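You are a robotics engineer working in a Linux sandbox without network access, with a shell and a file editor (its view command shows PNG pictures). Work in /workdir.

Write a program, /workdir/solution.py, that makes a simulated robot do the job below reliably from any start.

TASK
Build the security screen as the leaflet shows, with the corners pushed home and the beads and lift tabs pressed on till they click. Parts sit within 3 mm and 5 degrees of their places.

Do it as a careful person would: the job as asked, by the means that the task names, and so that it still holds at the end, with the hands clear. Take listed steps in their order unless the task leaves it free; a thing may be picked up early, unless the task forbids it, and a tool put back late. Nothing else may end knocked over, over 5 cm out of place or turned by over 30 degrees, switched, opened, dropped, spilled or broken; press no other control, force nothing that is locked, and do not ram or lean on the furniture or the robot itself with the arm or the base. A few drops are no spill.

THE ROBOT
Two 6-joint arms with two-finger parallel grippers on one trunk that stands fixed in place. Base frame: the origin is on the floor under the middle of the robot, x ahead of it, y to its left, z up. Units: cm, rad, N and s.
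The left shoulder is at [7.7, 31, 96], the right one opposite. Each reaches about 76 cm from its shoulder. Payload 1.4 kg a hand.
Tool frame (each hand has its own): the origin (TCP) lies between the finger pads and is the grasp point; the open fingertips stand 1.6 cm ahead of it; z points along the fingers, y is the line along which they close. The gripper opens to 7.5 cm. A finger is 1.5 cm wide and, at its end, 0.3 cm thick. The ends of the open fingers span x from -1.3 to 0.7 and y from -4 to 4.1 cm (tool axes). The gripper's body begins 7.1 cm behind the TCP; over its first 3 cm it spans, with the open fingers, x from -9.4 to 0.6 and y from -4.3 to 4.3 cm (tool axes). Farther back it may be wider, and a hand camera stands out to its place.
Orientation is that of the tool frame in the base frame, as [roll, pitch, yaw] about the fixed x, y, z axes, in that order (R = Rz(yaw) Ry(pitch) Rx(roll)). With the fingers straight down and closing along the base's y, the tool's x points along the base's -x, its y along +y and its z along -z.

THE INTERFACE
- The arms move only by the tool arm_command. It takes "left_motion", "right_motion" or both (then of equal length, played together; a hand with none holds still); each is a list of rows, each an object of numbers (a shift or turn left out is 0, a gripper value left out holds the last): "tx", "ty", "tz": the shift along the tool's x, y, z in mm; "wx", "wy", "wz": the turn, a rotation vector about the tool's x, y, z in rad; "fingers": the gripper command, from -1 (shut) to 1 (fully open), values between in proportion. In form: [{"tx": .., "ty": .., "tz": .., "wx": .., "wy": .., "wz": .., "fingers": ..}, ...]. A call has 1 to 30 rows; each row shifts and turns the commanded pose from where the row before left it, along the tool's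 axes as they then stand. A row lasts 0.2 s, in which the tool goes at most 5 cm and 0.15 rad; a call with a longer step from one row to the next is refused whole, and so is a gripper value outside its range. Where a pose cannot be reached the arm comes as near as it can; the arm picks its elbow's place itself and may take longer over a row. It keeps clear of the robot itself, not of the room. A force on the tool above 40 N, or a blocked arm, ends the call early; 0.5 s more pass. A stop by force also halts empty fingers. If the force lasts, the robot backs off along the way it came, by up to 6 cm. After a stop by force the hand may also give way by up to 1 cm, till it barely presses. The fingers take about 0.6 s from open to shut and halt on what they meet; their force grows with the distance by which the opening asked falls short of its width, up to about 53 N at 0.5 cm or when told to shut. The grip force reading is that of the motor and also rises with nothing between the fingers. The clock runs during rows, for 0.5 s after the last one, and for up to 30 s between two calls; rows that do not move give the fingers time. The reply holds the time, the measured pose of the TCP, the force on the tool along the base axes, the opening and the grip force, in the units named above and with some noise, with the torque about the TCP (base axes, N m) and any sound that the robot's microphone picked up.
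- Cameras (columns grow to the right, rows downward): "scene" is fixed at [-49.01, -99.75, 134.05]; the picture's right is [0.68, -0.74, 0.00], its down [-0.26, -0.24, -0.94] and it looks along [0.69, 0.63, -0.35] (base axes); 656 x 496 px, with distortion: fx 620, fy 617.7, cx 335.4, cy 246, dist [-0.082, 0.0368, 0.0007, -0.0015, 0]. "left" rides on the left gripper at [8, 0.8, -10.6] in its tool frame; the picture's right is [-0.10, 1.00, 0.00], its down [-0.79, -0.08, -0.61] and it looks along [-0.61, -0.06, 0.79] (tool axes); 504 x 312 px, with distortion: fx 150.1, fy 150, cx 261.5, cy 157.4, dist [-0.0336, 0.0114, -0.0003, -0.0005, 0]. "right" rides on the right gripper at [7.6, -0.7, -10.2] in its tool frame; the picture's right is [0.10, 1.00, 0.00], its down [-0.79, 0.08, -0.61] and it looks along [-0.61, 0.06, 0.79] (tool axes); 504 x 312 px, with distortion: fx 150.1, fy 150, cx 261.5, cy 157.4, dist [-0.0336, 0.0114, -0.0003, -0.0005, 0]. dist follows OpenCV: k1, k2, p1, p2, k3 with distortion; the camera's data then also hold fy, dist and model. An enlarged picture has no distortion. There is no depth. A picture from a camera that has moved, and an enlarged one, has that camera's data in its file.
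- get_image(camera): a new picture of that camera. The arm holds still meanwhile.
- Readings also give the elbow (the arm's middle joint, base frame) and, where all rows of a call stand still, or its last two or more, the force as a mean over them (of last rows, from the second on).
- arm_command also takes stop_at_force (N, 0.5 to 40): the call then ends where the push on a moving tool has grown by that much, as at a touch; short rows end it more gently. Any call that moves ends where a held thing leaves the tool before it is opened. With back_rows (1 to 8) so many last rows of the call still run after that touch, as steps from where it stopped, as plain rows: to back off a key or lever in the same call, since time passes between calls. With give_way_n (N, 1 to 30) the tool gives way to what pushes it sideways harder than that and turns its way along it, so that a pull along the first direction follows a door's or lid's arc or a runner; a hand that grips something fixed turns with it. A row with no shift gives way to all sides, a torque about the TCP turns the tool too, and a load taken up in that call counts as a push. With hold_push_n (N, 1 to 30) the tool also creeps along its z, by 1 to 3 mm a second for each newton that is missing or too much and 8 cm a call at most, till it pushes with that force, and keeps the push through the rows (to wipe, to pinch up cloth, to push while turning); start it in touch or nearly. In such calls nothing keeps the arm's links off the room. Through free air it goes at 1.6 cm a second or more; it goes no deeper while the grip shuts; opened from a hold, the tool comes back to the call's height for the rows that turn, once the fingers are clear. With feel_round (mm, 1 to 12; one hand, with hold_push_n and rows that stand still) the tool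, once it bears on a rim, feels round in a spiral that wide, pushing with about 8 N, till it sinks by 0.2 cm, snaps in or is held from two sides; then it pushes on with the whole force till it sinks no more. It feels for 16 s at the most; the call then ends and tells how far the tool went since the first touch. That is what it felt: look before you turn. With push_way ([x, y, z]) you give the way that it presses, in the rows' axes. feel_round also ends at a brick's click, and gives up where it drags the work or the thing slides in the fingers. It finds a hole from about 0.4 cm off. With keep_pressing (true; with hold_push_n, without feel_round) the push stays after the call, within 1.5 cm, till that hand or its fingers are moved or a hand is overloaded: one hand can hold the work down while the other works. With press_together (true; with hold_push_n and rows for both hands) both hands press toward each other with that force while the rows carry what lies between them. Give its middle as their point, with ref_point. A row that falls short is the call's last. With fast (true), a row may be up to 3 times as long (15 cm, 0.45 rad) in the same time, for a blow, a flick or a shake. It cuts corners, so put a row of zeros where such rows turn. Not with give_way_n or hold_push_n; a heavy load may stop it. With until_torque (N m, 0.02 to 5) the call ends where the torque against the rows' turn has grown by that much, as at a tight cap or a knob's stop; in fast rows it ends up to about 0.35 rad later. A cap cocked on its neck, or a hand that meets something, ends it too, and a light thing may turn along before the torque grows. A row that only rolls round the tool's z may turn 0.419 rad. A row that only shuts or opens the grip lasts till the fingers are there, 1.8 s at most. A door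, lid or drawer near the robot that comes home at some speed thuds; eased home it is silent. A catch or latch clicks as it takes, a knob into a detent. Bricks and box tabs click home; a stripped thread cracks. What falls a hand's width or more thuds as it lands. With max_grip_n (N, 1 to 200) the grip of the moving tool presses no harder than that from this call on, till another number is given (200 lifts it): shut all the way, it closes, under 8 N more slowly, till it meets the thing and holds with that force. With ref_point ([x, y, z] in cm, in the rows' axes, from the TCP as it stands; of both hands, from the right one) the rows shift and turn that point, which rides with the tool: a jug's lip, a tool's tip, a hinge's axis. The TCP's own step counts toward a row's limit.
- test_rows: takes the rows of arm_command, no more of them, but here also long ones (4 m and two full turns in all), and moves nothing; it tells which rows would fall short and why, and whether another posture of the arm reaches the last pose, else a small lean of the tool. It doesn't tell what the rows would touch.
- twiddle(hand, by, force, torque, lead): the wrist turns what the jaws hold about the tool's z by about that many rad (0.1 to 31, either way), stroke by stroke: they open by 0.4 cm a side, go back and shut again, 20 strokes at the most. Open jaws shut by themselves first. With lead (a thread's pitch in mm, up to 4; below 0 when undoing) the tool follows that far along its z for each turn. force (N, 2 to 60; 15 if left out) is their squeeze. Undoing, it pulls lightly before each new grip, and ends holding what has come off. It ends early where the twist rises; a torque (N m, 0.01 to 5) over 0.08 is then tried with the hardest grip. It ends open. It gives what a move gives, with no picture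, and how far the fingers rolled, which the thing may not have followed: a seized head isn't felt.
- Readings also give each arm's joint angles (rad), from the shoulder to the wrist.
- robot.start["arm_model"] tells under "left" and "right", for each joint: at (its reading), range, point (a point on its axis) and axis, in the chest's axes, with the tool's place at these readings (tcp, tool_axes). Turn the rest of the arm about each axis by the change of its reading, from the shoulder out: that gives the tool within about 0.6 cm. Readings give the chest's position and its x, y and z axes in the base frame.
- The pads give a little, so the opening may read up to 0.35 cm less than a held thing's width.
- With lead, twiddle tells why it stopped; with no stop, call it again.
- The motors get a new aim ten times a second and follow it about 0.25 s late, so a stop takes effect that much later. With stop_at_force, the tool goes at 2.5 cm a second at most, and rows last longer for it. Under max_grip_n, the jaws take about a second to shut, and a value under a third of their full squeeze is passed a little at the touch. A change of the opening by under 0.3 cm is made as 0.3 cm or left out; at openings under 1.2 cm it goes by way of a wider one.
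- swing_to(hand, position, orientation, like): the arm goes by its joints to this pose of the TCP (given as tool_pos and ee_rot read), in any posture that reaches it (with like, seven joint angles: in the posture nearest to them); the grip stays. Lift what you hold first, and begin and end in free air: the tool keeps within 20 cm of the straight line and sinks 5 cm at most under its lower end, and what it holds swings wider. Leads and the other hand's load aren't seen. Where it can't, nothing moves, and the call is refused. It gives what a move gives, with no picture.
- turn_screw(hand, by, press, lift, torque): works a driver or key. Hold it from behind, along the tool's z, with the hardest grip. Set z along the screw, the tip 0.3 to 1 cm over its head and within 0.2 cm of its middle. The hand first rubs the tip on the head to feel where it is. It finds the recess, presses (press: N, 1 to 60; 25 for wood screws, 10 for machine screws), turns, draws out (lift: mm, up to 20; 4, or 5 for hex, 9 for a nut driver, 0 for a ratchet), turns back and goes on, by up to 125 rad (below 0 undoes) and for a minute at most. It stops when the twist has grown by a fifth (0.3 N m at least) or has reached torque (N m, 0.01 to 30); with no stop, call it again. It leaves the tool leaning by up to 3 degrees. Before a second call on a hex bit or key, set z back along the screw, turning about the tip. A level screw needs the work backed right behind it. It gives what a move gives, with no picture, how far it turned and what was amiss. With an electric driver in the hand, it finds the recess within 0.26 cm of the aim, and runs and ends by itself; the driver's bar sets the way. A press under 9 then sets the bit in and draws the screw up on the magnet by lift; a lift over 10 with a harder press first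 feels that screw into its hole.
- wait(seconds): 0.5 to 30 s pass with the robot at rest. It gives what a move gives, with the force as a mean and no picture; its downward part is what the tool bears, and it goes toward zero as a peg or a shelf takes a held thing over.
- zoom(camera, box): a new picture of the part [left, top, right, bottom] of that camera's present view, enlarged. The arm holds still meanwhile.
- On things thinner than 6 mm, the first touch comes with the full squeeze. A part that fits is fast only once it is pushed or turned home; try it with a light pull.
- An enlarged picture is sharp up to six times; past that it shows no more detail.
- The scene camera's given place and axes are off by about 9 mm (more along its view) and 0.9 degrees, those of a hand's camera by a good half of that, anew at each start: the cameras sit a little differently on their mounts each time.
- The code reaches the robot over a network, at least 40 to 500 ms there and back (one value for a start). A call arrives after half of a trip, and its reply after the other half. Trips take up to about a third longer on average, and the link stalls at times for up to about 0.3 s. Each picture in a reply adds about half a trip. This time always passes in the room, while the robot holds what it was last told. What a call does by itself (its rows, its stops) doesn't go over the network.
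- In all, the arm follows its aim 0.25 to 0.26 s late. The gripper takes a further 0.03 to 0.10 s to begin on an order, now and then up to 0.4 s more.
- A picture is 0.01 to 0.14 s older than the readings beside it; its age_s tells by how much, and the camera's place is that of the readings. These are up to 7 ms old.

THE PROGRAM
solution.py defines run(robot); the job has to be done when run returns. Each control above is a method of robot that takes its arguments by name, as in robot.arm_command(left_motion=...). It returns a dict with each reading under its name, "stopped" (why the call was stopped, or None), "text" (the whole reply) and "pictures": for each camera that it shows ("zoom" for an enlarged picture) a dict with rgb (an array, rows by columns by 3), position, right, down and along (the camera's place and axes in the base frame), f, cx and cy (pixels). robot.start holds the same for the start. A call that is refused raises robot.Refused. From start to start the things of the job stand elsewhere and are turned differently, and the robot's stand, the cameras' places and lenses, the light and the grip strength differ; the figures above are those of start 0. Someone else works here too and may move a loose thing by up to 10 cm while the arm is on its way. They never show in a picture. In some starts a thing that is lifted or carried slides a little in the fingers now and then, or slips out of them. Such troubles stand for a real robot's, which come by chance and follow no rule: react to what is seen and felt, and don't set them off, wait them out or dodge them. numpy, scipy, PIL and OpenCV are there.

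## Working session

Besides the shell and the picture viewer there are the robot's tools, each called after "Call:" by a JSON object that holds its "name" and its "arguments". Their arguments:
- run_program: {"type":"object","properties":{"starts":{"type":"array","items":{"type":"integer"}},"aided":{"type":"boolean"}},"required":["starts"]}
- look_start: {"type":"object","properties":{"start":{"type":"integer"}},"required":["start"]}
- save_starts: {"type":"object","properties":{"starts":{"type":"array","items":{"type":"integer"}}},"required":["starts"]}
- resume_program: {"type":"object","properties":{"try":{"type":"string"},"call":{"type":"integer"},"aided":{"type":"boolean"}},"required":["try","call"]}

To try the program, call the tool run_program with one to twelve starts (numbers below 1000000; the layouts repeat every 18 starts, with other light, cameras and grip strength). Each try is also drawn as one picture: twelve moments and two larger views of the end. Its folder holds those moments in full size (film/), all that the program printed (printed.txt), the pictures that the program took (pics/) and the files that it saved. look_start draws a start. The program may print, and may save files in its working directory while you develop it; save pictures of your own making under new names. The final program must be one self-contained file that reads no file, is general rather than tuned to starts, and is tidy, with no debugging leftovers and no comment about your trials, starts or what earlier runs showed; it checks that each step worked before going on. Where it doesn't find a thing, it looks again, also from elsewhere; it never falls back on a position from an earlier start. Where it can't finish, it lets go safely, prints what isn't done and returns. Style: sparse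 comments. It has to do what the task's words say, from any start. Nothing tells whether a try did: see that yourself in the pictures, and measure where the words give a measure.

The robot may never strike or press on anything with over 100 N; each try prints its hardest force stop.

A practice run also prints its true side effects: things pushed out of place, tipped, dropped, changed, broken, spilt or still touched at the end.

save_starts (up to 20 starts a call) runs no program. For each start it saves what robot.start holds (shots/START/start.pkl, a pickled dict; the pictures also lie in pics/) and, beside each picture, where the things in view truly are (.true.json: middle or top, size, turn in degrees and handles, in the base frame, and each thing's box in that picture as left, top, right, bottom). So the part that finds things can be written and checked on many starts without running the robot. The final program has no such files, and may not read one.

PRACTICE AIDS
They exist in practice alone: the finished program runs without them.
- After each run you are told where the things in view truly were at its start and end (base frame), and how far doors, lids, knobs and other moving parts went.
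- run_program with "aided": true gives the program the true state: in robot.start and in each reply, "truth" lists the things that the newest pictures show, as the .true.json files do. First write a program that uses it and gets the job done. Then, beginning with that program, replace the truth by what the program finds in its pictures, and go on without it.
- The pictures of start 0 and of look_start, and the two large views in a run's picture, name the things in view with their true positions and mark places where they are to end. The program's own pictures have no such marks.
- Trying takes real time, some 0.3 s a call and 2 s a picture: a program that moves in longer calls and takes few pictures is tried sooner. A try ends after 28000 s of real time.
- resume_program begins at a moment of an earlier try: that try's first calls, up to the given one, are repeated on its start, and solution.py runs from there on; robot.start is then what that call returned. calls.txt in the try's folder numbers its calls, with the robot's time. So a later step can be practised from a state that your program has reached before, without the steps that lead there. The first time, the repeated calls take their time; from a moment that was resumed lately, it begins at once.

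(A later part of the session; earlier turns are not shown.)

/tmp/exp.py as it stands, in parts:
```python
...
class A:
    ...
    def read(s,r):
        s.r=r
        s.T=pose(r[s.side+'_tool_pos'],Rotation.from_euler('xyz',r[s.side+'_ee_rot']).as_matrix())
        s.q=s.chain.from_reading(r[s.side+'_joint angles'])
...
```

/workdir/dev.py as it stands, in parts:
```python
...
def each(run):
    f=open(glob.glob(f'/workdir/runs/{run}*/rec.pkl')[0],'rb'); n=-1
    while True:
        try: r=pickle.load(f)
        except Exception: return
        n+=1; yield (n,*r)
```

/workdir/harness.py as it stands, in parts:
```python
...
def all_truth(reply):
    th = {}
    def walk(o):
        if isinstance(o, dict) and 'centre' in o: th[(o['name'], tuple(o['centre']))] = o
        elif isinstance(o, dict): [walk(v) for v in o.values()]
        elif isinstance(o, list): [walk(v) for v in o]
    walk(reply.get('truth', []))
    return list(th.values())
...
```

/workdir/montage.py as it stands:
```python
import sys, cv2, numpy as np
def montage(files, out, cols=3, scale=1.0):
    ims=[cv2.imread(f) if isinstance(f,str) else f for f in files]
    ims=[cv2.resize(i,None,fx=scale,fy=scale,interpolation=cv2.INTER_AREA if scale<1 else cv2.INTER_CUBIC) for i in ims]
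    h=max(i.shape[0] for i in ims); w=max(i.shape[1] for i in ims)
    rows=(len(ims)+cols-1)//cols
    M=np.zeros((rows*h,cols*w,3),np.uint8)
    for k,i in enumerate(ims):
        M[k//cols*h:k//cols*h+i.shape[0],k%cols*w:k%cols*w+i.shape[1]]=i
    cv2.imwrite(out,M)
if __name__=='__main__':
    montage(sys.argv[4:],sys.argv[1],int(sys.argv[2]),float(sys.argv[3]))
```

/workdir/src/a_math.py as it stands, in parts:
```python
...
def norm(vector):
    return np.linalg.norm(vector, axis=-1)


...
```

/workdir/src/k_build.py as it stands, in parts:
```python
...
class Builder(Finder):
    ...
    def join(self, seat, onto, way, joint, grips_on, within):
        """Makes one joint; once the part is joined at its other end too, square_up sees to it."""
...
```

```bash
cd /workdir && cat src/k_build.py
```

```text
# ---------------------------------------------------------------- the screen

# For each seat, in the leaflet's order: the part, its pose in the screen's axes (x along the studded rail,
# y towards the top rail), and the seat that it hangs on.
Seat = namedtuple("Seat", "part place anchor")
WIDE, TALL = LONG / 2 + SHOULDER, SHORT / 2 + SHOULDER
SEATS = {
    "bottom rail": Seat("studded rail", flat(0, -TALL, 0), None),
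    "bottom left corner": Seat("corner", flat(-WIDE, -TALL, 0), "bottom rail"),
    "bottom right corner": Seat("corner", flat(WIDE, -TALL, PI / 2), "bottom rail"),
    "left rail": Seat("short rail", flat(-WIDE, 0, -PI / 2), "bottom left corner"),
    "right rail": Seat("short rail", flat(WIDE, 0, PI / 2), "bottom right corner"),
    "top rail": Seat("top rail", flat(0, TALL, PI), "right rail"),
    "top left corner": Seat("corner", flat(-WIDE, TALL, -PI / 2), "top rail"),
    "top right corner": Seat("corner", flat(WIDE, TALL, PI), "top rail"),
    "mesh": Seat("mesh", flat(0, 0, 0, LEDGE), "bottom rail"),
    "left bead": Seat("short bead", flat(1.6 - WIDE, 0, -PI / 2, 0.45), "left rail"),
    "right bead": Seat("short bead", flat(WIDE - 1.6, 0, PI / 2, 0.45), "right rail"),
    "bottom bead": Seat("brown bead", flat(0, 1.6 - TALL, 0, 0.45), "bottom rail"),
    "top bead": Seat("black bead", flat(0, TALL - 1.6, PI, 0.45), "top rail"),
    "left tab": Seat("tab", flat(-STUD, -TALL, 0, HEIGHT), "bottom rail"),
    "right tab": Seat("tab", flat(STUD, -TALL, 0, HEIGHT), "bottom rail"),
}
SIDES = [seat for seat in SEATS if "rail" in seat]
CORNERS = [seat for seat in SEATS if "corner" in seat]
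JOINTS = [(corner, rail) for corner in CORNERS for rail in SIDES if rail.split()[0] in corner]
OPPOSITE = dict(zip(SIDES, SIDES[::-1]))
RUN_UP = TANG + 0.8
FINGER_ROOM = TANG + 2.0  # how far back the top lies while its corners are fitted
TRIM = np.array([1.8, 1.8, 0.6, 0.09, 0.09, 0.05])


def joint_axes(corner, rail):
    """In the screen's axes: the origin at the tang's root, x along the tang."""
    start = SEATS[corner].place[:2, 3]
    way = unit(SEATS[rail].place[:2, 3] - start)
    return flat(*(start + SHOULDER * way), np.arctan2(way[1], way[0]), HEIGHT / 2)


def joints_across(rail):
    """The joints between a rail's two corners and the rails that run across it."""
    return [(corner, other) for corner, other in JOINTS if other != rail and (corner, rail) in JOINTS]


class Builder(Finder):
    @property
    def site(self):
        x, y = self.bench[:2, 3]
        return flat(max(x + 1.5, 40), y + 29, -PI / 2, TOP)

    @property
    def reserved(self):
        return apply(self.site, grid((-17, 18), (-11, 15)))

    def screen(self, seat="bottom rail"):
        """The screen's axes, as the part in that seat has them."""
        return self.parts[seat].T @ inv(SEATS[seat].place) if seat else self.site

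    def midway(self, seats):
        first, last = self.screen(seats[0]), self.screen(seats[-1])
        return nudged(first, between(first, last) / 2)

    def seat_of(self, seat):
        return self.screen(SEATS[seat].anchor) @ SEATS[seat].place

    def fasten(self, seat):
        self.world.place(self.parts[seat], self.seat_of(seat), self.parts[SEATS[seat].anchor])

    def done(self, seat):
        return seat in self.parts and self.parts[seat].fast

    def play(self, corner, rail):
        """The gap at a joint, how far the tube's mouth lies to the side of the tang's axis, and the angle."""
        axes = joint_axes(corner, rail)
        mouth = inv(self.screen(corner) @ axes) @ self.screen(rail) @ axes
        return np.array([*mouth[:2, 3], yaw_of(mouth)])

    def engaged(self, joint):
        return set(joint) <= set(self.parts) and (abs(self.play(*joint)) < (TANG - 0.4, 0.5, 0.2)).all()

    def skew(self):
        """How far the top corners are from lying square above the bottom ones."""
        a, b, c, d = (self.parts[seat].T[:3, 3] for seat in CORNERS)
        return (c + d - a - b) @ unit(b + d - a - c) / 2

    def unsettle(self, shift, turn):
        """Allows for the frame's parts having slid, as far as their joints let them."""
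        plays = {joint: self.play(*joint) for joint in JOINTS if self.engaged(joint)}
        self.world.loosen([b for b in self.parts.values() if b.parent is None], shift, turn)
        for joint, (gap, _, angle) in plays.items():
            self.world.tie([self.parts[seat] for seat in joint], lambda: self.play(*joint),
                           (max(gap, 0), 0, 0.7 * angle), (1.5 * shift, 0.04, 0.025))

    def outline(self, seats):
        return np.vstack([around(self.parts[seat].middle, 3.5) for seat in seats])

    def view_frame(self, shift=0.2):
        """Measures all that is built, from above."""
        hand, corners = self.world.left, [seat for seat in CORNERS if seat in self.parts]
        self.vantage(hand, np.vstack([part.points for part in self.parts.values()]))
        self.unsettle(shift, shift / 12)
        self.inspect(hand, [self.parts[s] for s in SIDES + CORNERS if s in self.parts], *[self.outline([seat]) for seat in corners])

    def spare(self, seat, near):
        loose = [b for b in self.world.named(SEATS[seat].part) if b not in self.parts.values()]
        return min(loose, key=lambda b: cKDTree(near[:, :2]).query(b.middle[:2])[0]
                   + 3 * cKDTree(self.reserved[:, :2]).query(b.middle[:2])[0] - 300 * b.T[2, 2])

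    def lay_rail(self, seat):
        if seat in self.parts:
            return
        rail = self.world.named(SEATS[seat].part)[0]
        screen = self.site if seat == "bottom rail" else self.screen() @ pose(FINGER_ROOM * Y_AXIS)
        goal = screen @ SEATS[seat].place
        area = self.footprint(rail, goal)
        if seat == "top rail":
            area = np.vstack([area, apply(self.screen(), grid((-10, 11), (-7, 12)))[:, :2]])
        self.clear(area, [rail, *self.parts.values()])
        hand, goal = self.take(rail, [goal], hands=[self.world.left])
        self.put(hand, goal)
        self.parts[seat] = rail

    def fit_corner(self, seat):
        joint = seat, SEATS[seat].anchor
        way = joint_axes(*joint)[:3, 0]
        free_tang = X_AXIS if SEATS[seat].place[:3, 1] @ way > 0.5 else Y_AXIS
        self.join(seat, joint[1], way, joint, lambda corner: corner_grips(corner, free_tang), 0.13)

    def fit_side(self, seat):
        places = -SEATS[seat].place[1, 0] * np.array([2, 0, 4])
        self.join(seat, "bottom rail", -Y_AXIS, (SEATS[seat].anchor, seat),
                  lambda rail: [g for rank, x in enumerate(places) for g in rail_grips(rail, x, 0.3 * rank)], 0.6)

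    def join(self, seat, onto, way, joint, grips_on, within):
        """Makes one joint; once the part is joined at its other end too, square_up sees to it."""

        def grips(part):
            """Those with the camera over the joint are better."""
            return [Grip(g.rel, g.width, g.cost - (SEATS[seat].place @ g.rel)[:3, 0] @ way) for g in grips_on(part)]

        for _ in range(4):
            if seat not in self.parts:
                self.line_up(seat, onto, way, grips)
            elif self.engaged(joint) and (self.play(*joint)[0] < within or all(self.engaged(j) for j in JOINTS if seat in j)):
                return
            else:
                self.seize(self.parts[seat], grips(self.parts[seat]))
            self.slide_on(seat, [onto], way, [joint])
        raise Failed("the %s does not go home" % seat)

    def top_gaps(self):
        """How far each end of the top rail is short of its place on the side rails."""
        return np.array([apply(inv(self.screen(side)) @ self.screen("top rail"), SEATS[corner].place[:3, 3])[1] - TALL
                         for corner, side in joints_across("top rail")])

    def carry_top(self, gap):
        """Lifts the held top into line with the sides; dragged across the table, it would leave a corner behind."""
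        hand, rail, screen = self.world.left, self.parts["top rail"], self.midway(SIDES[1:3])
        gap += max(apply(inv(screen), self.parts[side].T[:3, 3])[1] for side in SIDES[1:3])
        goal = screen @ pose(gap * Y_AXIS) @ SEATS["top rail"].place @ inv(rail.rel)
        free = shifted(hand.T, min(0, self.top_gaps().min() - TANG - 0.4) * rail.T[:3, 1])
        for T in (free, raised(free, 0.7), raised(goal, 0.7), goal):
            hand.line(T, 0.4)
        hand.settle(goal, 0.08, 3)

    def draw_back(self):
        """Unless the top is on, makes room for a finger between its tangs and the sides."""
        if self.top_gaps().min() < FINGER_ROOM - 0.75 and not all(map(self.engaged, joints_across("top rail"))):
            self.seize_rail("top rail")
            self.carry_top(FINGER_ROOM - 0.2)
            self.unsettle(0.3, 0.02)
            self.release(self.world.left)
            self.view_frame()

    def fit_top(self):
        """Swings the side rails until their mouths are as far apart as the tangs, and slides the top on."""
        hand, joints = self.world.left, joints_across("top rail")
        if all(self.engaged(joint) for joint in joints):
            return
        for _ in range(7):
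            self.view_frame()
            if (max(self.play(corner, "top rail")[0] for corner, _ in joints) > 0.25
                    or not all(self.engaged(joint) for joint in JOINTS if joint not in joints)):
                raise Failed("a joint has come open")
            spread = self.play(*joints[1])[1] - self.play(*joints[0])[1] - 0.16
            if abs(spread) < 0.23 or any(self.engaged(joint) for joint in joints):
                break
            turns = {"left rail": -spread / (SHORT - 1), "right rail": spread / (SHORT - 1)}
            seat = min(turns, key=lambda s: abs(yaw_of(inv(self.screen()) @ self.screen(s)) + turns[s]))
            rail, mouth = self.parts[seat], SEATS[seat].place[1, 0]
            self.seize(rail, rail_grips(rail, 4.5 * mouth))
            pivot = pose(-mouth * (SHORT / 2 - 1) * X_AXIS)
            hand.settle(rail.T @ pivot @ flat(0, 0, turns[seat].clip(-0.03, 0.03)) @ inv(rail.rel @ pivot), 0.04, 4)
            self.release(hand)
        self.push_in("top rail")
        if not all(self.engaged(joint) for joint in joints):
            raise Failed("the top does not go on")

    def seize(self, part, grips):
        """Grips a part of the frame where it lies."""
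        grip = self.best_way(part, self.world.left, grips, [part.T], list(self.parts.values()))[1]
        if not grip:
            raise Failed("the %s can't be gripped where it lies" % part.name)
        self.pick(self.world.left, part, grip, 0)

    def seize_rail(self, seat):
        """Grips a rail of the frame by its middle, over its bead if it has one, with the corners that are in it."""
        rail, bead = self.parts[seat], seat.replace("rail", "bead")
        rail.riders = [self.parts[corner] for corner, _ in joints_across(seat) if self.engaged((corner, seat))]
        self.seize(rail, grips_at(rail, (0, 0.58, 0), Y_AXIS, TUBE + 1.15, 0.65) if bead in self.parts
                   else grips_at(rail, (0, 0, 0), Y_AXIS, TUBE, 0.65 if "mesh" in self.parts else 0.45))

    def push_in(self, seat):
        """Pushes a rail, with its two corners, squarely towards the opposite one until that gives way too."""
        joints = joints_across(seat)
        self.seize_rail(seat)
        plays = np.array([self.play(*joint) for joint in joints])
        if seat == "top rail" and plays[:, 0].min() > TANG + 0.1 and (abs(plays[:, 1:].mean(0)) > (0.2, 0.04)).any():
            self.carry_top(RUN_UP - 0.2)
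        self.vantage(self.world.right, self.outline(CORNERS))
        beyond = max(self.play(*joint)[0] for joint in joints_across(OPPOSITE[seat]))
        beyond += 0.15 + abs(self.skew()) * all(self.engaged(joint) for joint in joints)
        self.slide_on(seat, [other for _, other in joints], SEATS[seat].place[:3, 1], joints, beyond)

    def square_up(self):
        if self.world.right.held or "mesh" in self.parts and not self.done("mesh"):
            return
        for _ in range(7):
            self.view_frame()
            if not all(self.engaged(joint) for joint in JOINTS):
                raise Failed("a joint has come open")
            gaps = {seat: max(self.play(*joint)[0] for joint in joints_across(seat)) for seat in SIDES}
            if max(gaps.values()) < 0.1 and abs(self.skew()) < 0.13:
                return
            homeward = (inv(self.screen()) @ self.site)[:3, 3].clip(-2, 2)
            self.push_in(max(SIDES, key=lambda s: max(gaps[s], 0.7 * gaps[OPPOSITE[s]], 0.08)
                             + 0.01 * SEATS[s].place[:3, 1] @ homeward))
        raise Failed("the frame does not close")

    def line_up(self, seat, onto, way, grips_on):
        """Sets a part down a run-up short of its seat, and grips it anew so that it lies flat."""
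        hand = self.world.left

        def at(gap):
            return self.screen(onto) @ shifted(SEATS[seat].place, -gap * way)

        area = np.vstack([apply(at(gap), SHAPES[SEATS[seat].part].dots) for gap in (0, RUN_UP)])
        part = self.spare(seat, area)
        self.clear(area, [part, *self.parts.values()])
        self.take(part, [at(RUN_UP)], hands=[hand], grips=self.usable(hand, grips_on(part), at(0), [part]))
        self.unsettle(0.15, 0.015)
        self.bring(hand, at(RUN_UP), others=[self.parts[SEATS[seat].anchor]])
        self.lower(hand, at(RUN_UP))
        self.release(hand)
        self.parts[seat] = part
        self.seize(part, grips_on(part))

    def slide_on(self, seat, onto, way, joints, beyond=0.0):
        """Slides the held part home along the table, watching how the loose parts ahead of it give way."""
        world, hand, part = self.world, self.world.left, self.parts[seat]
        watched = [self.parts[s] for s in joints[0]] if len(joints) == 1 else [part]
        trim, start = between(hand.reading_for(hand.T), hand.command), hand.T
        gaps, moved, waits, wiggle = np.array([self.play(*joint)[0] for joint in joints]), 0.0, 0, 0
        allowed, extra = gaps.max() + 1.5, beyond
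        for step in range(30):
            self.unsettle(0.05 + 0.35 * abs(moved) * (gaps.min() < TANG + 0.5), 0.008)
            world.loosen(part.group, 0.04, 0.004)
            if len(joints) > 1:
                world.look(world.right, self.outline(CORNERS), self.outline(CORNERS[1::2]), wide=step == 0)
            spots = np.vstack([around((self.screen(joint[0]) @ joint_axes(*joint))[:3, 3], 6) for joint in joints])
            self.inspect(hand, watched, spots, wide=step == 0)
            plays = np.array([self.play(*joint) for joint in joints])
            last_gaps, gaps, (gap, offset) = gaps, plays[:, 0], plays[:, :2].mean(0)
            beyond -= moved * (last_gaps.max() < 0.15)
            if gaps.max() < (0.1 if last_gaps.max() < 0.15 and step else 0.035) and beyond <= 0:
                break
            screen = self.midway(onto)
            ahead = screen[:3, :3] @ way
            if between(start, hand.T)[:3] @ ahead + gaps.max() > allowed + extra * (gaps.max() < TANG - 0.4):
                break
            side = np.cross(UP, ahead)
            miss = between(hand.T, screen @ SEATS[seat].place @ inv(part.rel))
            free = np.clip(gap - 0.7, 0, 1)
            miss[:3] = miss[2] * UP + (free * offset + (1 - free) * (len(joints) == 1) * miss[:3] @ side) * side
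            stride = 0.3 if gap > TANG - 0.5 else np.clip(gap + 0.08 + beyond / 2, 0.15, 0.6)
            if gaps.min() > TANG + 0.45 or gaps.min() > TANG - 0.15 and abs(offset) > 0.25:
                stride = gaps.min() - TANG - 0.25
            elif gaps.min() > TANG and abs(offset) > 0.07 and waits < 4:
                stride, waits = 0, waits + 1
            stuck = moved > 0.08 and gap < TANG + 0.2 and ((last_gaps - gaps < 0.4 * moved) & (gaps > 0.1)).any()
            wiggle = (-np.sign(wiggle) or 1) * stuck * (len(joints) == 1 or gap > 1)
            last, aim = hand.T, nudged(hand.T, miss + np.r_[stride * ahead + 0.08 * wiggle * side, np.zeros(3)])
            aim = nudged(aim, np.r_[np.zeros(3), 0.012 * wiggle * (len(joints) == 1) * UP])
            hand.ramp(nudged(hand.reading_for(aim), trim), 0.25)
            lag = between(hand.T, aim)
            lag[2] = max(lag[2], -0.04 * (hand.push[2] + 1.5))
            trim = np.clip(trim + 0.6 * lag, -TRIM, TRIM)
            moved = between(last, hand.T)[:3] @ ahead
        hand.line(hand.T)
        self.unsettle(0.2, 0.015)
        self.release(hand, others=[b for b in watched if b is not part])
```

```bash
cd /workdir && cat exp/inject.py; cat tools/tr.py | head -40; tools/steps 030_start74 | sed -n 1,60p | cut -c1-160
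```

```text
# drills for the recovery code (practice only)
_drill = {}
def drilled(self, k):
    if 'kind' not in _drill: _drill['kind'] = int(abs(self.world.robot.start['left_tool_pos'][0]) * 100 + 0.5) % 4; log('DRILL', _drill['kind'])
    if _drill['kind'] == k and 'done' not in _drill: _drill['done'] = 1; return True
_fit_top = Job.fit_top
def fit_top(self):
    if drilled(self, 0):
        self.seize_rail('top rail'); self.carry_top(TANG + 0.35); self.release(self.world.left); raise Failed('drill')
    _fit_top(self)
Job.fit_top = fit_top
_lay_bead, _over = Job.lay_bead, Job.over_seat
def lay_bead(self, seat):
    _drill['off'] = 0.9 * bool(seat == 'bottom bead' and drilled(self, 1))
    try: _lay_bead(self, seat)
    finally: _drill['off'] = 0
Job.lay_bead = lay_bead
Job.over_seat = lambda self, seat, offset, *a: _over(self, seat, np.add(offset, (0, _drill.get('off', 0), 0)), *a)
exec(open('/workdir/dev.py').read())
run,a,b,key=sys.argv[1],int(sys.argv[2]),int(sys.argv[3]),sys.argv[4].split(',')
last=None
for n,name,k,r in each(run):
    if n>b: break
    if n<a: continue
    th=[t for t in all_truth(r) if any(x in t['name'] for x in key)]
    s=' | '.join('%s %s y%s t%s'%(t['name'][:9],t['centre'],t['yaw'],t['tilt']) for t in th)
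    if s and s!=last: print(n,name[:4],r.get('left_width'),s); last=s
0@93 1@146 2@214 3@274 4@338 5@429 7@458 9@520 10@585 11@698 12@708 13@807 <F@1115 13 the mesh does not drop into the frame> 11@1122 11@1268 15@1275 <F@1279 15 
```

```bash
cd /workdir && cat src/h_grips.py | sed -n 1,40p; grep -n "def forget" -A16 src/f_world.py; grep -n "def let_go" -A14 src/f_world.py;  grep -n "def hold" -A12 src/f_world.py; grep -n "def place" -A12 src/f_world.py; grep -n "^def resting" -A14 src/*.py
```

```text
# ---------------------------------------------------------------- grips

X_AXIS, Y_AXIS = np.eye(3)[:2]
RAILS = ("studded rail", "top rail", "short rail")
BEADS = ("short bead", "black bead", "brown bead")
LOOSE = RAILS + BEADS + ("corner", "tab")
FIXTURES = ("fence", "stand", "leaflet")
TILTS = np.array([-25, -15, -7, 0, 7, 14, 21, 28, 35, 41]) * DEG
HOOKS = [(0, tilt) for tilt in TILTS[3:9]] + list(itertools.product((-1, 1), np.array([32, 40, 47, 53]) * DEG))
HOVER = 3.5
CLEAR = 0.2


class Grip:
    """A tool pose, relative to a body, at which the jaws close on it."""

    def __init__(self, rel, width, cost):
        self.rel, self.width, self.cost = rel, width, cost
        self.opening = width + (1.4 if width > 0.5 else 1.0)


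def tips_at(point, rotation, height):
    """The tool pose that has the fingertips round that point, their lowest corner at that height."""
    ends = np.array([(x, y, TIP) for x in (-0.57, 0.57) for y in (-0.27, 0.27)]) @ rotation.T
    position = point - rotation @ (0, 0, TIP - 0.4)
    position[2] = TOP + height - ends[:, 2].min()
    return pose(position, rotation)


def grips_at(body, middle, axis, width, height, cost=0.0, tilts=TILTS):
    """Grips that close along an axis of a lying body."""
    across, back = body.T[:3, :3] @ axis, inv(body.T)
    headings = np.arctan2(across[1], across[0]) + np.array([-PI / 2, PI / 2])
    return [Grip(back @ tips_at(apply(body.T, middle), facing(heading, tilt), height), width, cost + 2 * tilt ** 2)
            for heading in headings for tilt in tilts]


def corner_grips(corner, axis):
57:    def forget(self, body):
58-        self.bodies.remove(body)
59-        self.leads.append((body.paint, body.middle))
60-
61-    def doubt(self, bodies, shift, turn, lying=True):
62-        """Allows for the bodies having moved as one. Lying bodies can only slide and spin."""
63-        spread = np.diag([shift, shift, 0, 0, 0, turn] if lying else [shift] * 3 + [turn] * 3)
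64-        centre = bodies[0].parent.T[:3, 3] if bodies[0].parent else np.mean([b.middle for b in bodies], axis=0)
65-        effect = np.zeros((len(self.cov), 6))
66-        for body in bodies:
67-            lever = np.eye(6)
68-            lever[:3, 3:] = np.cross(np.eye(3), body.T[:3, 3] - centre).T
69-            effect[body.slot] = np.kron(np.eye(2), body.T[:3, :3].T) @ lever @ spread
70-        self.cov += effect @ effect.T
71-
72-    def loosen(self, bodies, shift, turn):
73-        """Allows for loosely joined bodies having moved, together and each for itself."""
118:    def let_go(self, hand, level=TOP):
119-        body, hand.held = hand.held, None
120-        for member in body.group:
121-            self.place(member, resting(member, member.T, level))
122-        self.loosen(body.group, 0.15, 0.02)
123-        body.riders = []
124-
125-    def screens(self, hand):
126-        other = self.other(hand)
127-        return hand.covers + other.covers + [hand.palm, other.palm, other.boom]
128-
129-    def shoot(self, hand, points=None, most=3.6):
130-        """A picture from the hand's camera, enlarged to show those points."""
131-        lens = self.robot.start["pictures"][hand.side]
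132-        size = np.array(lens["rgb"].shape[1::-1], float)
112:    def hold(self, hand, body):
113-        hand.held = body
114-        for member in body.group:
115-            self.place(member, member.T, hand)
116-        self.loosen(body.group, 0.09, 0.015)
117-
118-    def let_go(self, hand, level=TOP):
119-        body, hand.held = hand.held, None
120-        for member in body.group:
121-            self.place(member, resting(member, member.T, level))
122-        self.loosen(body.group, 0.15, 0.02)
123-        body.riders = []
124-
108:    def place(self, body, T, parent=None):
109-        body.rel, body.parent = T if parent is None else inv(parent.T) @ T, parent
110-        self.cov[body.slot], self.cov[:, body.slot] = 0, 0
111-
112-    def hold(self, hand, body):
113-        hand.held = body
114-        for member in body.group:
115-            self.place(member, member.T, hand)
116-        self.loosen(body.group, 0.09, 0.015)
117-
118-    def let_go(self, hand, level=TOP):
119-        body, hand.held = hand.held, None
120-        for member in body.group:
src/f_world.py:4:def resting(body, T, level=TOP):
src/f_world.py-5-    """The pose in which a body let go at T comes to lie at that level."""
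src/f_world.py-6-    axis = np.argmax(abs(T[2, :3]))
src/f_world.py-7-    up = T[:3, axis] * np.sign(T[2, axis])
src/f_world.py-8-    R = rot(unit(np.cross(up, UP)) * np.arccos(min(up[2], 1))) @ T[:3, :3]
src/f_world.py-9-    position = apply(T, body.shape.middle) - R @ body.shape.middle
src/f_world.py-10-    return pose((*position[:2], level - (body.shape.points @ R[2]).min()), R)
src/f_world.py-11-
src/f_world.py-12-
src/f_world.py-13-class World:
src/f_world.py-14-    """One Gaussian estimate of both arms' errors and of every body's pose, corrected by each picture."""
src/f_world.py-15-
src/f_world.py-16-    def __init__(self, robot):
src/f_world.py-17-        self.robot = robot
src/f_world.py-18-        self.hands = self.left, self.right = Hand(robot, "left"), Hand(robot, "right")
```

```bash
cd /workdir && cat > tools/wd.py <<'E'
exec(open('/workdir/dev.py').read())
run,a,b=sys.argv[1],int(sys.argv[2]),int(sys.argv[3])
for n,name,k,r in each(run):
    if n>b: break
    if n<a or name!='arm_command': continue
    th=[t for t in all_truth(r) if 'mesh' in t['name'] and 'stand' not in t['name']]
    print(n,[x[0] for x in k if 'motion' in x][0],np.round(r['left_tool_pos'],1),np.round(r['right_tool_pos'],1),r['right_width'],' '.join('%s y%s t%s'%(t['centre'],t['yaw'],t['tilt']) for t in th))
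E
python3 tools/wd.py 030_start74 778 808
```

```text
781 r [ 34.   29.3 100.4] [39.2 20.6 78.4] 5.02 [39.5, 30.3, 75.8] y89.0 t7
782 r [ 34.   29.3 100.4] [39.3 20.7 78.4] 5.02 [39.6, 30.4, 75.8] y90.0 t7
783 r [ 34.   29.3 100.4] [39.4 20.6 78.4] 5.02 [39.6, 30.4, 75.8] y90.0 t7
786 r [ 34.   29.3 100.4] [39.6 20.7 78.3] 5.02 [39.7, 30.4, 75.8] y90.0 t7
787 r [ 34.   29.3 100.4] [39.6 20.7 78.4] 5.02 [39.7, 30.4, 75.7] y90.0 t7
788 r [ 34.   29.3 100.4] [39.6 20.6 78.3] 5.02 [39.7, 30.4, 75.7] y91.0 t7
789 l [39.6 40.2 79.3] [39.6 20.6 78.3] 5.02 [39.7, 30.4, 75.7] y91.0 t7
792 l [39.5 40.6 77. ] [39.7 20.6 78.3] 5.02 [39.7, 30.4, 75.7] y91.0 t7
793 l [39.4 40.4 76.7] [39.7 20.6 78.3] 5.02 [39.7, 30.4, 75.7] y91.0 t7
794 l [39.5 40.6 76.8] [39.7 20.6 78.3] 5.02 [39.7, 30.4, 75.7] y91.0 t7
795 l [39.5 40.6 76.7] [39.7 20.6 78.3] 5.02 [39.7, 30.4, 75.7] y91.0 t7
796 l [39.5 40.5 76.6] [39.7 20.6 78.3] 5.02 [39.7, 30.4, 75.7] y91.0 t7
797 l [39.5 40.6 76.5] [39.7 20.6 78.3] 5.02 [39.7, 30.4, 75.7] y91.0 t7
798 l [39.5 40.6 76.3] [39.7 20.6 78.3] 5.02 [39.7, 30.4, 75.7] y91.0 t7
799 l [39.5 40.6 76.3] [39.7 20.6 78.3] 5.02 [39.7, 30.4, 75.7] y91.0 t7
800 l [39.5 40.6 76.3] [39.7 20.6 78.3] 5.02 [39.7, 30.4, 75.7] y91.0 t7
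801 l [39.5 40.6 76.2] [39.7 20.6 78.3] 5.02 [39.7, 30.4, 75.7] y91.0 t7
802 r [39.5 40.6 76.2] [39.6 16.6 78.1] 5.02 [39.6, 27.1, 75.6] y91.0 t6
803 l [39.6 40.6 79.7] [39.6 16.6 78.1] 5.02 [39.6, 27.1, 75.6] y91.0 t6
804 r [39.6 40.6 79.7] [39.5 16.6 82.2] 5.02 [39.6, 27.1, 77.6] y91.0 t16
805 r [39.7 40.6 79.7] [ 17.2 -51.3  98.9] 5.02 [40.8, 25.4, 75.5] y98.0 t0
806 r [39.7 40.6 79.7] [ 15.8 -51.2  99.3] 5.02 [40.8, 25.4, 75.5] y98.0 t0
808 r [39.7 40.6 79.7] [34.6 -8.  92.1] 7.49 [40.8, 25.4, 75.5] y98.0 t0
```

```bash
cd /workdir && cat > tools/wd.py <<'E'
exec(open('/workdir/dev.py').read())
import glob
for run in sys.argv[1:]:
    H=[];m=None
    for n,name,k,r in each(run):
        if name!='arm_command' or 'right_width' not in r: continue
        th=[t for t in all_truth(r) if 'mesh' in t['name'] and 'stand' not in t['name']]
        if th: m=np.array(th[0]['centre'])
        H.append((n,[x[0] for x in k if 'motion' in x][0],np.array(r['left_tool_pos']),np.array(r['right_tool_pos']),r['right_width'],m,np.array(r['left_ft_force']),np.array(r['right_ft_force']),r['left_ee_rot']))
    for i in range(5,len(H)-4):
        a,b=H[i-1],H[i]
        if b[1]=='r' and a[1]=='l' and abs(b[4]-5)<0.1 and 3<np.linalg.norm(b[3]-a[3])<7.5 and abs(b[3][2]-a[3][2])<0.8:
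            print(run,b[0],'Lz',[round(h[2][2]-a[2][2],2) for h in H[i-7:i-1]],'dL',np.round(b[2]-a[2],2),'Fz',H[i-7][6][2],a[6][2],b[6][2],'dFr',np.round(b[7]-a[7],1),'dmesh',np.round(b[5]-a[5],1),np.round(H[i+3][5]-b[5],1))
E
python3 tools/wd.py $(ls -d runs/*0{29,30}_start* 2>/dev/null | xargs -n1 basename) 2>&1 | sed 's/np.float64//g; s/[()]//g' | cut -c1-220; ls | head -30
```

```text
029_start57 832 Lz [0.48, 0.38, 0.18, 0.09, 0.07, 0.04] dL [ 0.04 -0.09  0.  ] Fz 0.9 3.4 1.2 dFr [ 3.9  6.5 -4.4] dmesh [-0.1 -0.3 -1.3] [0. 0. 0.]
029_start58 921 Lz [0.04, 0.13, 0.05, 0.04, 0.0, 0.01] dL [-0.02 -0.01 -0.02] Fz 1.1 2.3 2.7 dFr [ 1.9  3.2 -0.1] dmesh [-0.3 -0.1 -1.6] [0. 0. 0.]
029_start59 1017 Lz [0.27, 0.22, 0.03, 0.0, 0.0, 0.0] dL [-0.07  0.05 -0.15] Fz 2.3 4.4 1.3 dFr [ 4.1  9.  -5.7] dmesh [-0.2 -0.2 -0.9] [0. 0. 0.]
029_start61 944 Lz [0.45, 0.27, 0.15, 0.04, 0.01, 0.0] dL [-0.02 -0.05 -0.02] Fz 1.2 2.0 1.5 dFr [ 4.3  3.7 -0.6] dmesh [-0.1 -0.1 -1.3] [0. 0. 0.]
029_start62 871 Lz [0.43, 0.38, 0.24, 0.11, 0.06, 0.02] dL [ 0.   -0.02  0.  ] Fz -0.7 4.1 1.7 dFr [2.8 2.1 0.5] dmesh [-0.2 -0.4 -1.2] [0. 0. 0.]
029_start63 902 Lz [0.48, 0.3, 0.06, 0.06, 0.02, 0.01] dL [ 0.01  0.   -0.01] Fz 0.8 4.4 3.0 dFr [ 0.8  1.9 -1.5] dmesh [-0.1 -0.3 -0.5] [0. 0. 0.]
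029_start64 848 Lz [0.52, 0.33, 0.19, 0.13, 0.03, -0.01] dL [-0.02  0.   -0.02] Fz 1.0 3.5 1.4 dFr [-0.2  0.9 -0.5] dmesh [-0.1 -0.3 -1.2] [0. 0. 0.]
029_start65 872 Lz [0.27, 0.25, 0.03, 0.04, 0.02, 0.01] dL [ 0.    0.06 -0.02] Fz 2.2 4.6 2.4 dFr [1.9 2.3 0.7] dmesh [-0.4 -0.4 -0.9] [0. 0. 0.]
029_start66 813 Lz [0.35, 0.27, 0.18, 0.05, 0.04, 0.02] dL [-0.03 -0.02 -0.01] Fz 1.7 2.5 1.6 dFr [ 1.2  1.1 -1.4] dmesh [-0.3 -2.5 -0.1] [ 1.3 -1.3 -0.2]
030_start67 911 Lz [0.4, 0.29, 0.15, 0.04, 0.03, 0.0] dL [-0.01 -0.01 -0.01] Fz 1.2 3.3 3.3 dFr [0.3 0.2 1.4] dmesh [-0.2 -0.4 -0.9] [0. 0. 0.]
030_start68 847 Lz [0.48, 0.26, 0.15, 0.06, 0.02, 0.01] dL [ 0.    0.   -0.01] Fz 0.9 4.2 2.1 dFr [ 2.5  5.  -3.4] dmesh [-0.2 -0.1 -1.2] [0. 0. 0.]
030_start69 776 Lz [0.53, 0.4, 0.28, 0.1, 0.03, 0.0] dL [-0.02 -0.01  0.  ] Fz 1.0 3.6 3.0 dFr [2.3 1.9 2.3] dmesh [ 0.  -0.1 -1.1] [0. 0. 0.]
030_start70 995 Lz [0.53, 0.53, 0.41, 0.08, 0.03, 0.04] dL [-0.01 -0.02 -0.01] Fz 1.0 3.4 2.7 dFr [ 1.8  3.3 -2.6] dmesh [-0.1 -0.2 -1.3] [0. 0. 0.]
030_start71 796 Lz [0.54, 0.4, 0.31, 0.12, 0.02, 0.01] dL [-0.01  0.   -0.01] Fz 0.4 2.4 1.2 dFr [ 0.9  1.5 -1. ] dmesh [ 0.1 -0.4 -1.5] [0. 0. 0.]
030_start72 896 Lz [0.33, 0.31, 0.15, 0.04, 0.01, 0.02] dL [-0.01  0.   -0.01] Fz 0.6 3.4 2.5 dFr [0.2 1.  1. ] dmesh [-0.1 -1.3 -0.9] [0. 0. 0.]
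030_start73 789 Lz [0.42, 0.28, 0.06, 0.03, 0.0, 0.01] dL [ 0.    0.   -0.01] Fz 0.3 2.5 3.5 dFr [ 3.7  3.7 -2.3] dmesh [-0.1 -0.3 -1.4] [0. 0. 0.]
030_start74 802 Lz [0.49, 0.39, 0.26, 0.09, 0.01, 0.01] dL [-0.01  0.   -0.02] Fz 0.7 3.3 1.6 dFr [ 0.6  0.9 -0.3] dmesh [-0.1 -3.3 -0.1] [ 1.2 -1.7 -0.1]
030_start78 945 Lz [0.55, 0.43, 0.3, 0.14, 0.05, 0.0] dL [ 0.    0.03 -0.04] Fz 0.7 3.0 1.6 dFr [ 2.4  1.7 -3. ] dmesh [-0.2 -0.1 -1.3] [0. 0. 0.]
030_start80 874 Lz [0.49, 0.37, 0.17, 0.02, 0.03, 0.02] dL [-0.01 -0.04  0.01] Fz 0.4 5.1 1.7 dFr [ 2.7  2.7 -1. ] dmesh [-0.1 -1.8 -0.4] [-0.1  0.3 -0.3]
030_start83 1250 Lz [0.42, 0.34, 0.23, 0.05, 0.03, 0.0] dL [-0.01  0.   -0.04] Fz 0.0 4.0 2.3 dFr [-0.6  0.2  0.3] dmesh [ 0.  -0.2 -0.8] [0. 0. 0.]
030_start84 976 Lz [0.54, 0.41, 0.26, 0.06, 0.03, 0.02] dL [-0.01  0.   -0.01] Fz -0.7 1.9 2.5 dFr [ 0.   1.2 -1. ] dmesh [-0.3 -0.1 -1.2] [0. 0. 0.]
ba.py
build.sh
dev.py
dims.py
ed.py
exp
exp_base.py
fingfit.py
harness.py
kinfit.py
mock.py
montage.py
old
ov
pics
plot.py
res.sh
runs
shots
solution.py
src
start0
stiff.py
sv.py
sv_err.pkl
tools
v
```

```bash
cd /workdir && cat tools/top.py | head -30; python3 tools/top.py 030 2>&1 | cut -c1-260 | head -60
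```

```text
import re,sys,glob,numpy as np
for f in sorted(sum([glob.glob('/workdir/runs/%s*/log.txt'%a) for a in sys.argv[1:]],[])):
    L=open(f).read().split('\n'); on=False; rows=[]; views=[]
    for l in L:
        if 'STEP 8' in l: on=True
        elif ('STEP' in l or 'FAILED' in l) and on and rows: break
        if on and 'view gaps' in l: views.append(re.findall(r'float64\((.*?)\)',l))
        if on and 'slide plays' in l: rows.append(np.array(l.split('plays [')[1].split(']')[0].split(),float))
    if not rows: continue
    R=np.array(rows); i=np.argmax(R[:,[0,3]].max(1)<1.95) or len(R)
    near=[r for r in R[:i] if r[[0,3]].min()<2.27]
    print(f.split('/')[3][:3],f.split('/')[3][9:],'view',views[0],len(views),'spread0 %.2f'%(R[0,4]-R[0,1]),'n',i,'near',len(near),' '.join('(%.2f %.2f|%.2f %.2f)'%tuple(r[[0,3,1,4]]) for r in R[max(0,i-2):i]))
```

```bash
cd /workdir && sed -i "s/'STEP 8'/'STEP 10'/; s/'spread0 %.2f'%(R\[0,4\]-R\[0,1\])/'g0 %.1f off0 %.2f %.2f spread0 %.2f'%(R[0,0],R[0,[1,4]].mean(),R[1,[1,4]].mean(),R[0,4]-R[0,1])/; s/'view',views\[0\],len(views)/len(views)/" tools/top.py; python3 tools/top.py 030 2>&1 | cut -c1-200 | head -60
```

```text
030 67 1 g0 3.0 off0 0.06 0.06 spread0 -0.10 n 5 near 2 (2.30 2.16|0.14 -0.04) (2.14 1.92|0.07 -0.00)
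030 68 1 g0 4.3 off0 0.03 0.13 spread0 -0.03 n 10 near 2 (2.17 2.05|0.12 -0.03) (2.08 1.89|0.05 -0.02)
030 69 1 g0 2.8 off0 0.07 0.08 spread0 0.23 n 8 near 2 (2.48 2.16|-0.00 0.02) (2.23 1.95|0.00 0.04)
030 70 2 g0 2.8 off0 -0.06 -0.01 spread0 0.34 n 4 near 1 (2.31 2.53|-0.04 0.20) (2.14 2.17|0.03 0.23)
030 71 1 g0 2.7 off0 -0.02 -0.02 spread0 0.19 n 7 near 2 (2.26 2.52|0.03 0.04) (2.00 2.26|0.01 0.03)
030 72 1 g0 4.5 off0 -0.07 -0.13 spread0 -0.13 n 8 near 6 (1.71 2.13|0.06 -0.25) (1.23 2.12|0.01 -0.20)
030 73 1 g0 4.3 off0 -0.04 0.06 spread0 -0.07 n 6 near 2 (2.10 2.18|0.01 -0.02) (1.85 2.02|-0.04 -0.02)
030 74 2 g0 3.8 off0 -0.03 0.07 spread0 0.29 n 5 near 2 (2.50 2.23|-0.08 0.14) (2.21 1.90|-0.11 0.03)
030 78 2 g0 2.9 off0 0.12 0.15 spread0 0.15 n 7 near 3 (2.22 2.04|-0.02 -0.05) (2.13 1.91|-0.00 -0.02)
030 80 1 g0 2.7 off0 0.02 0.06 spread0 0.19 n 8 near 2 (2.29 2.24|0.03 0.01) (2.16 2.11|0.02 -0.01)
Traceback (most recent call last):
  File "/workdir/tools/top.py", line 10, in <module>
    R=np.array(rows); i=np.argmax(R[:,[0,3]].max(1)<1.95) or len(R)
                                  ~^^^^^^^^^
IndexError: index 3 is out of bounds for axis 1 with size 3
```

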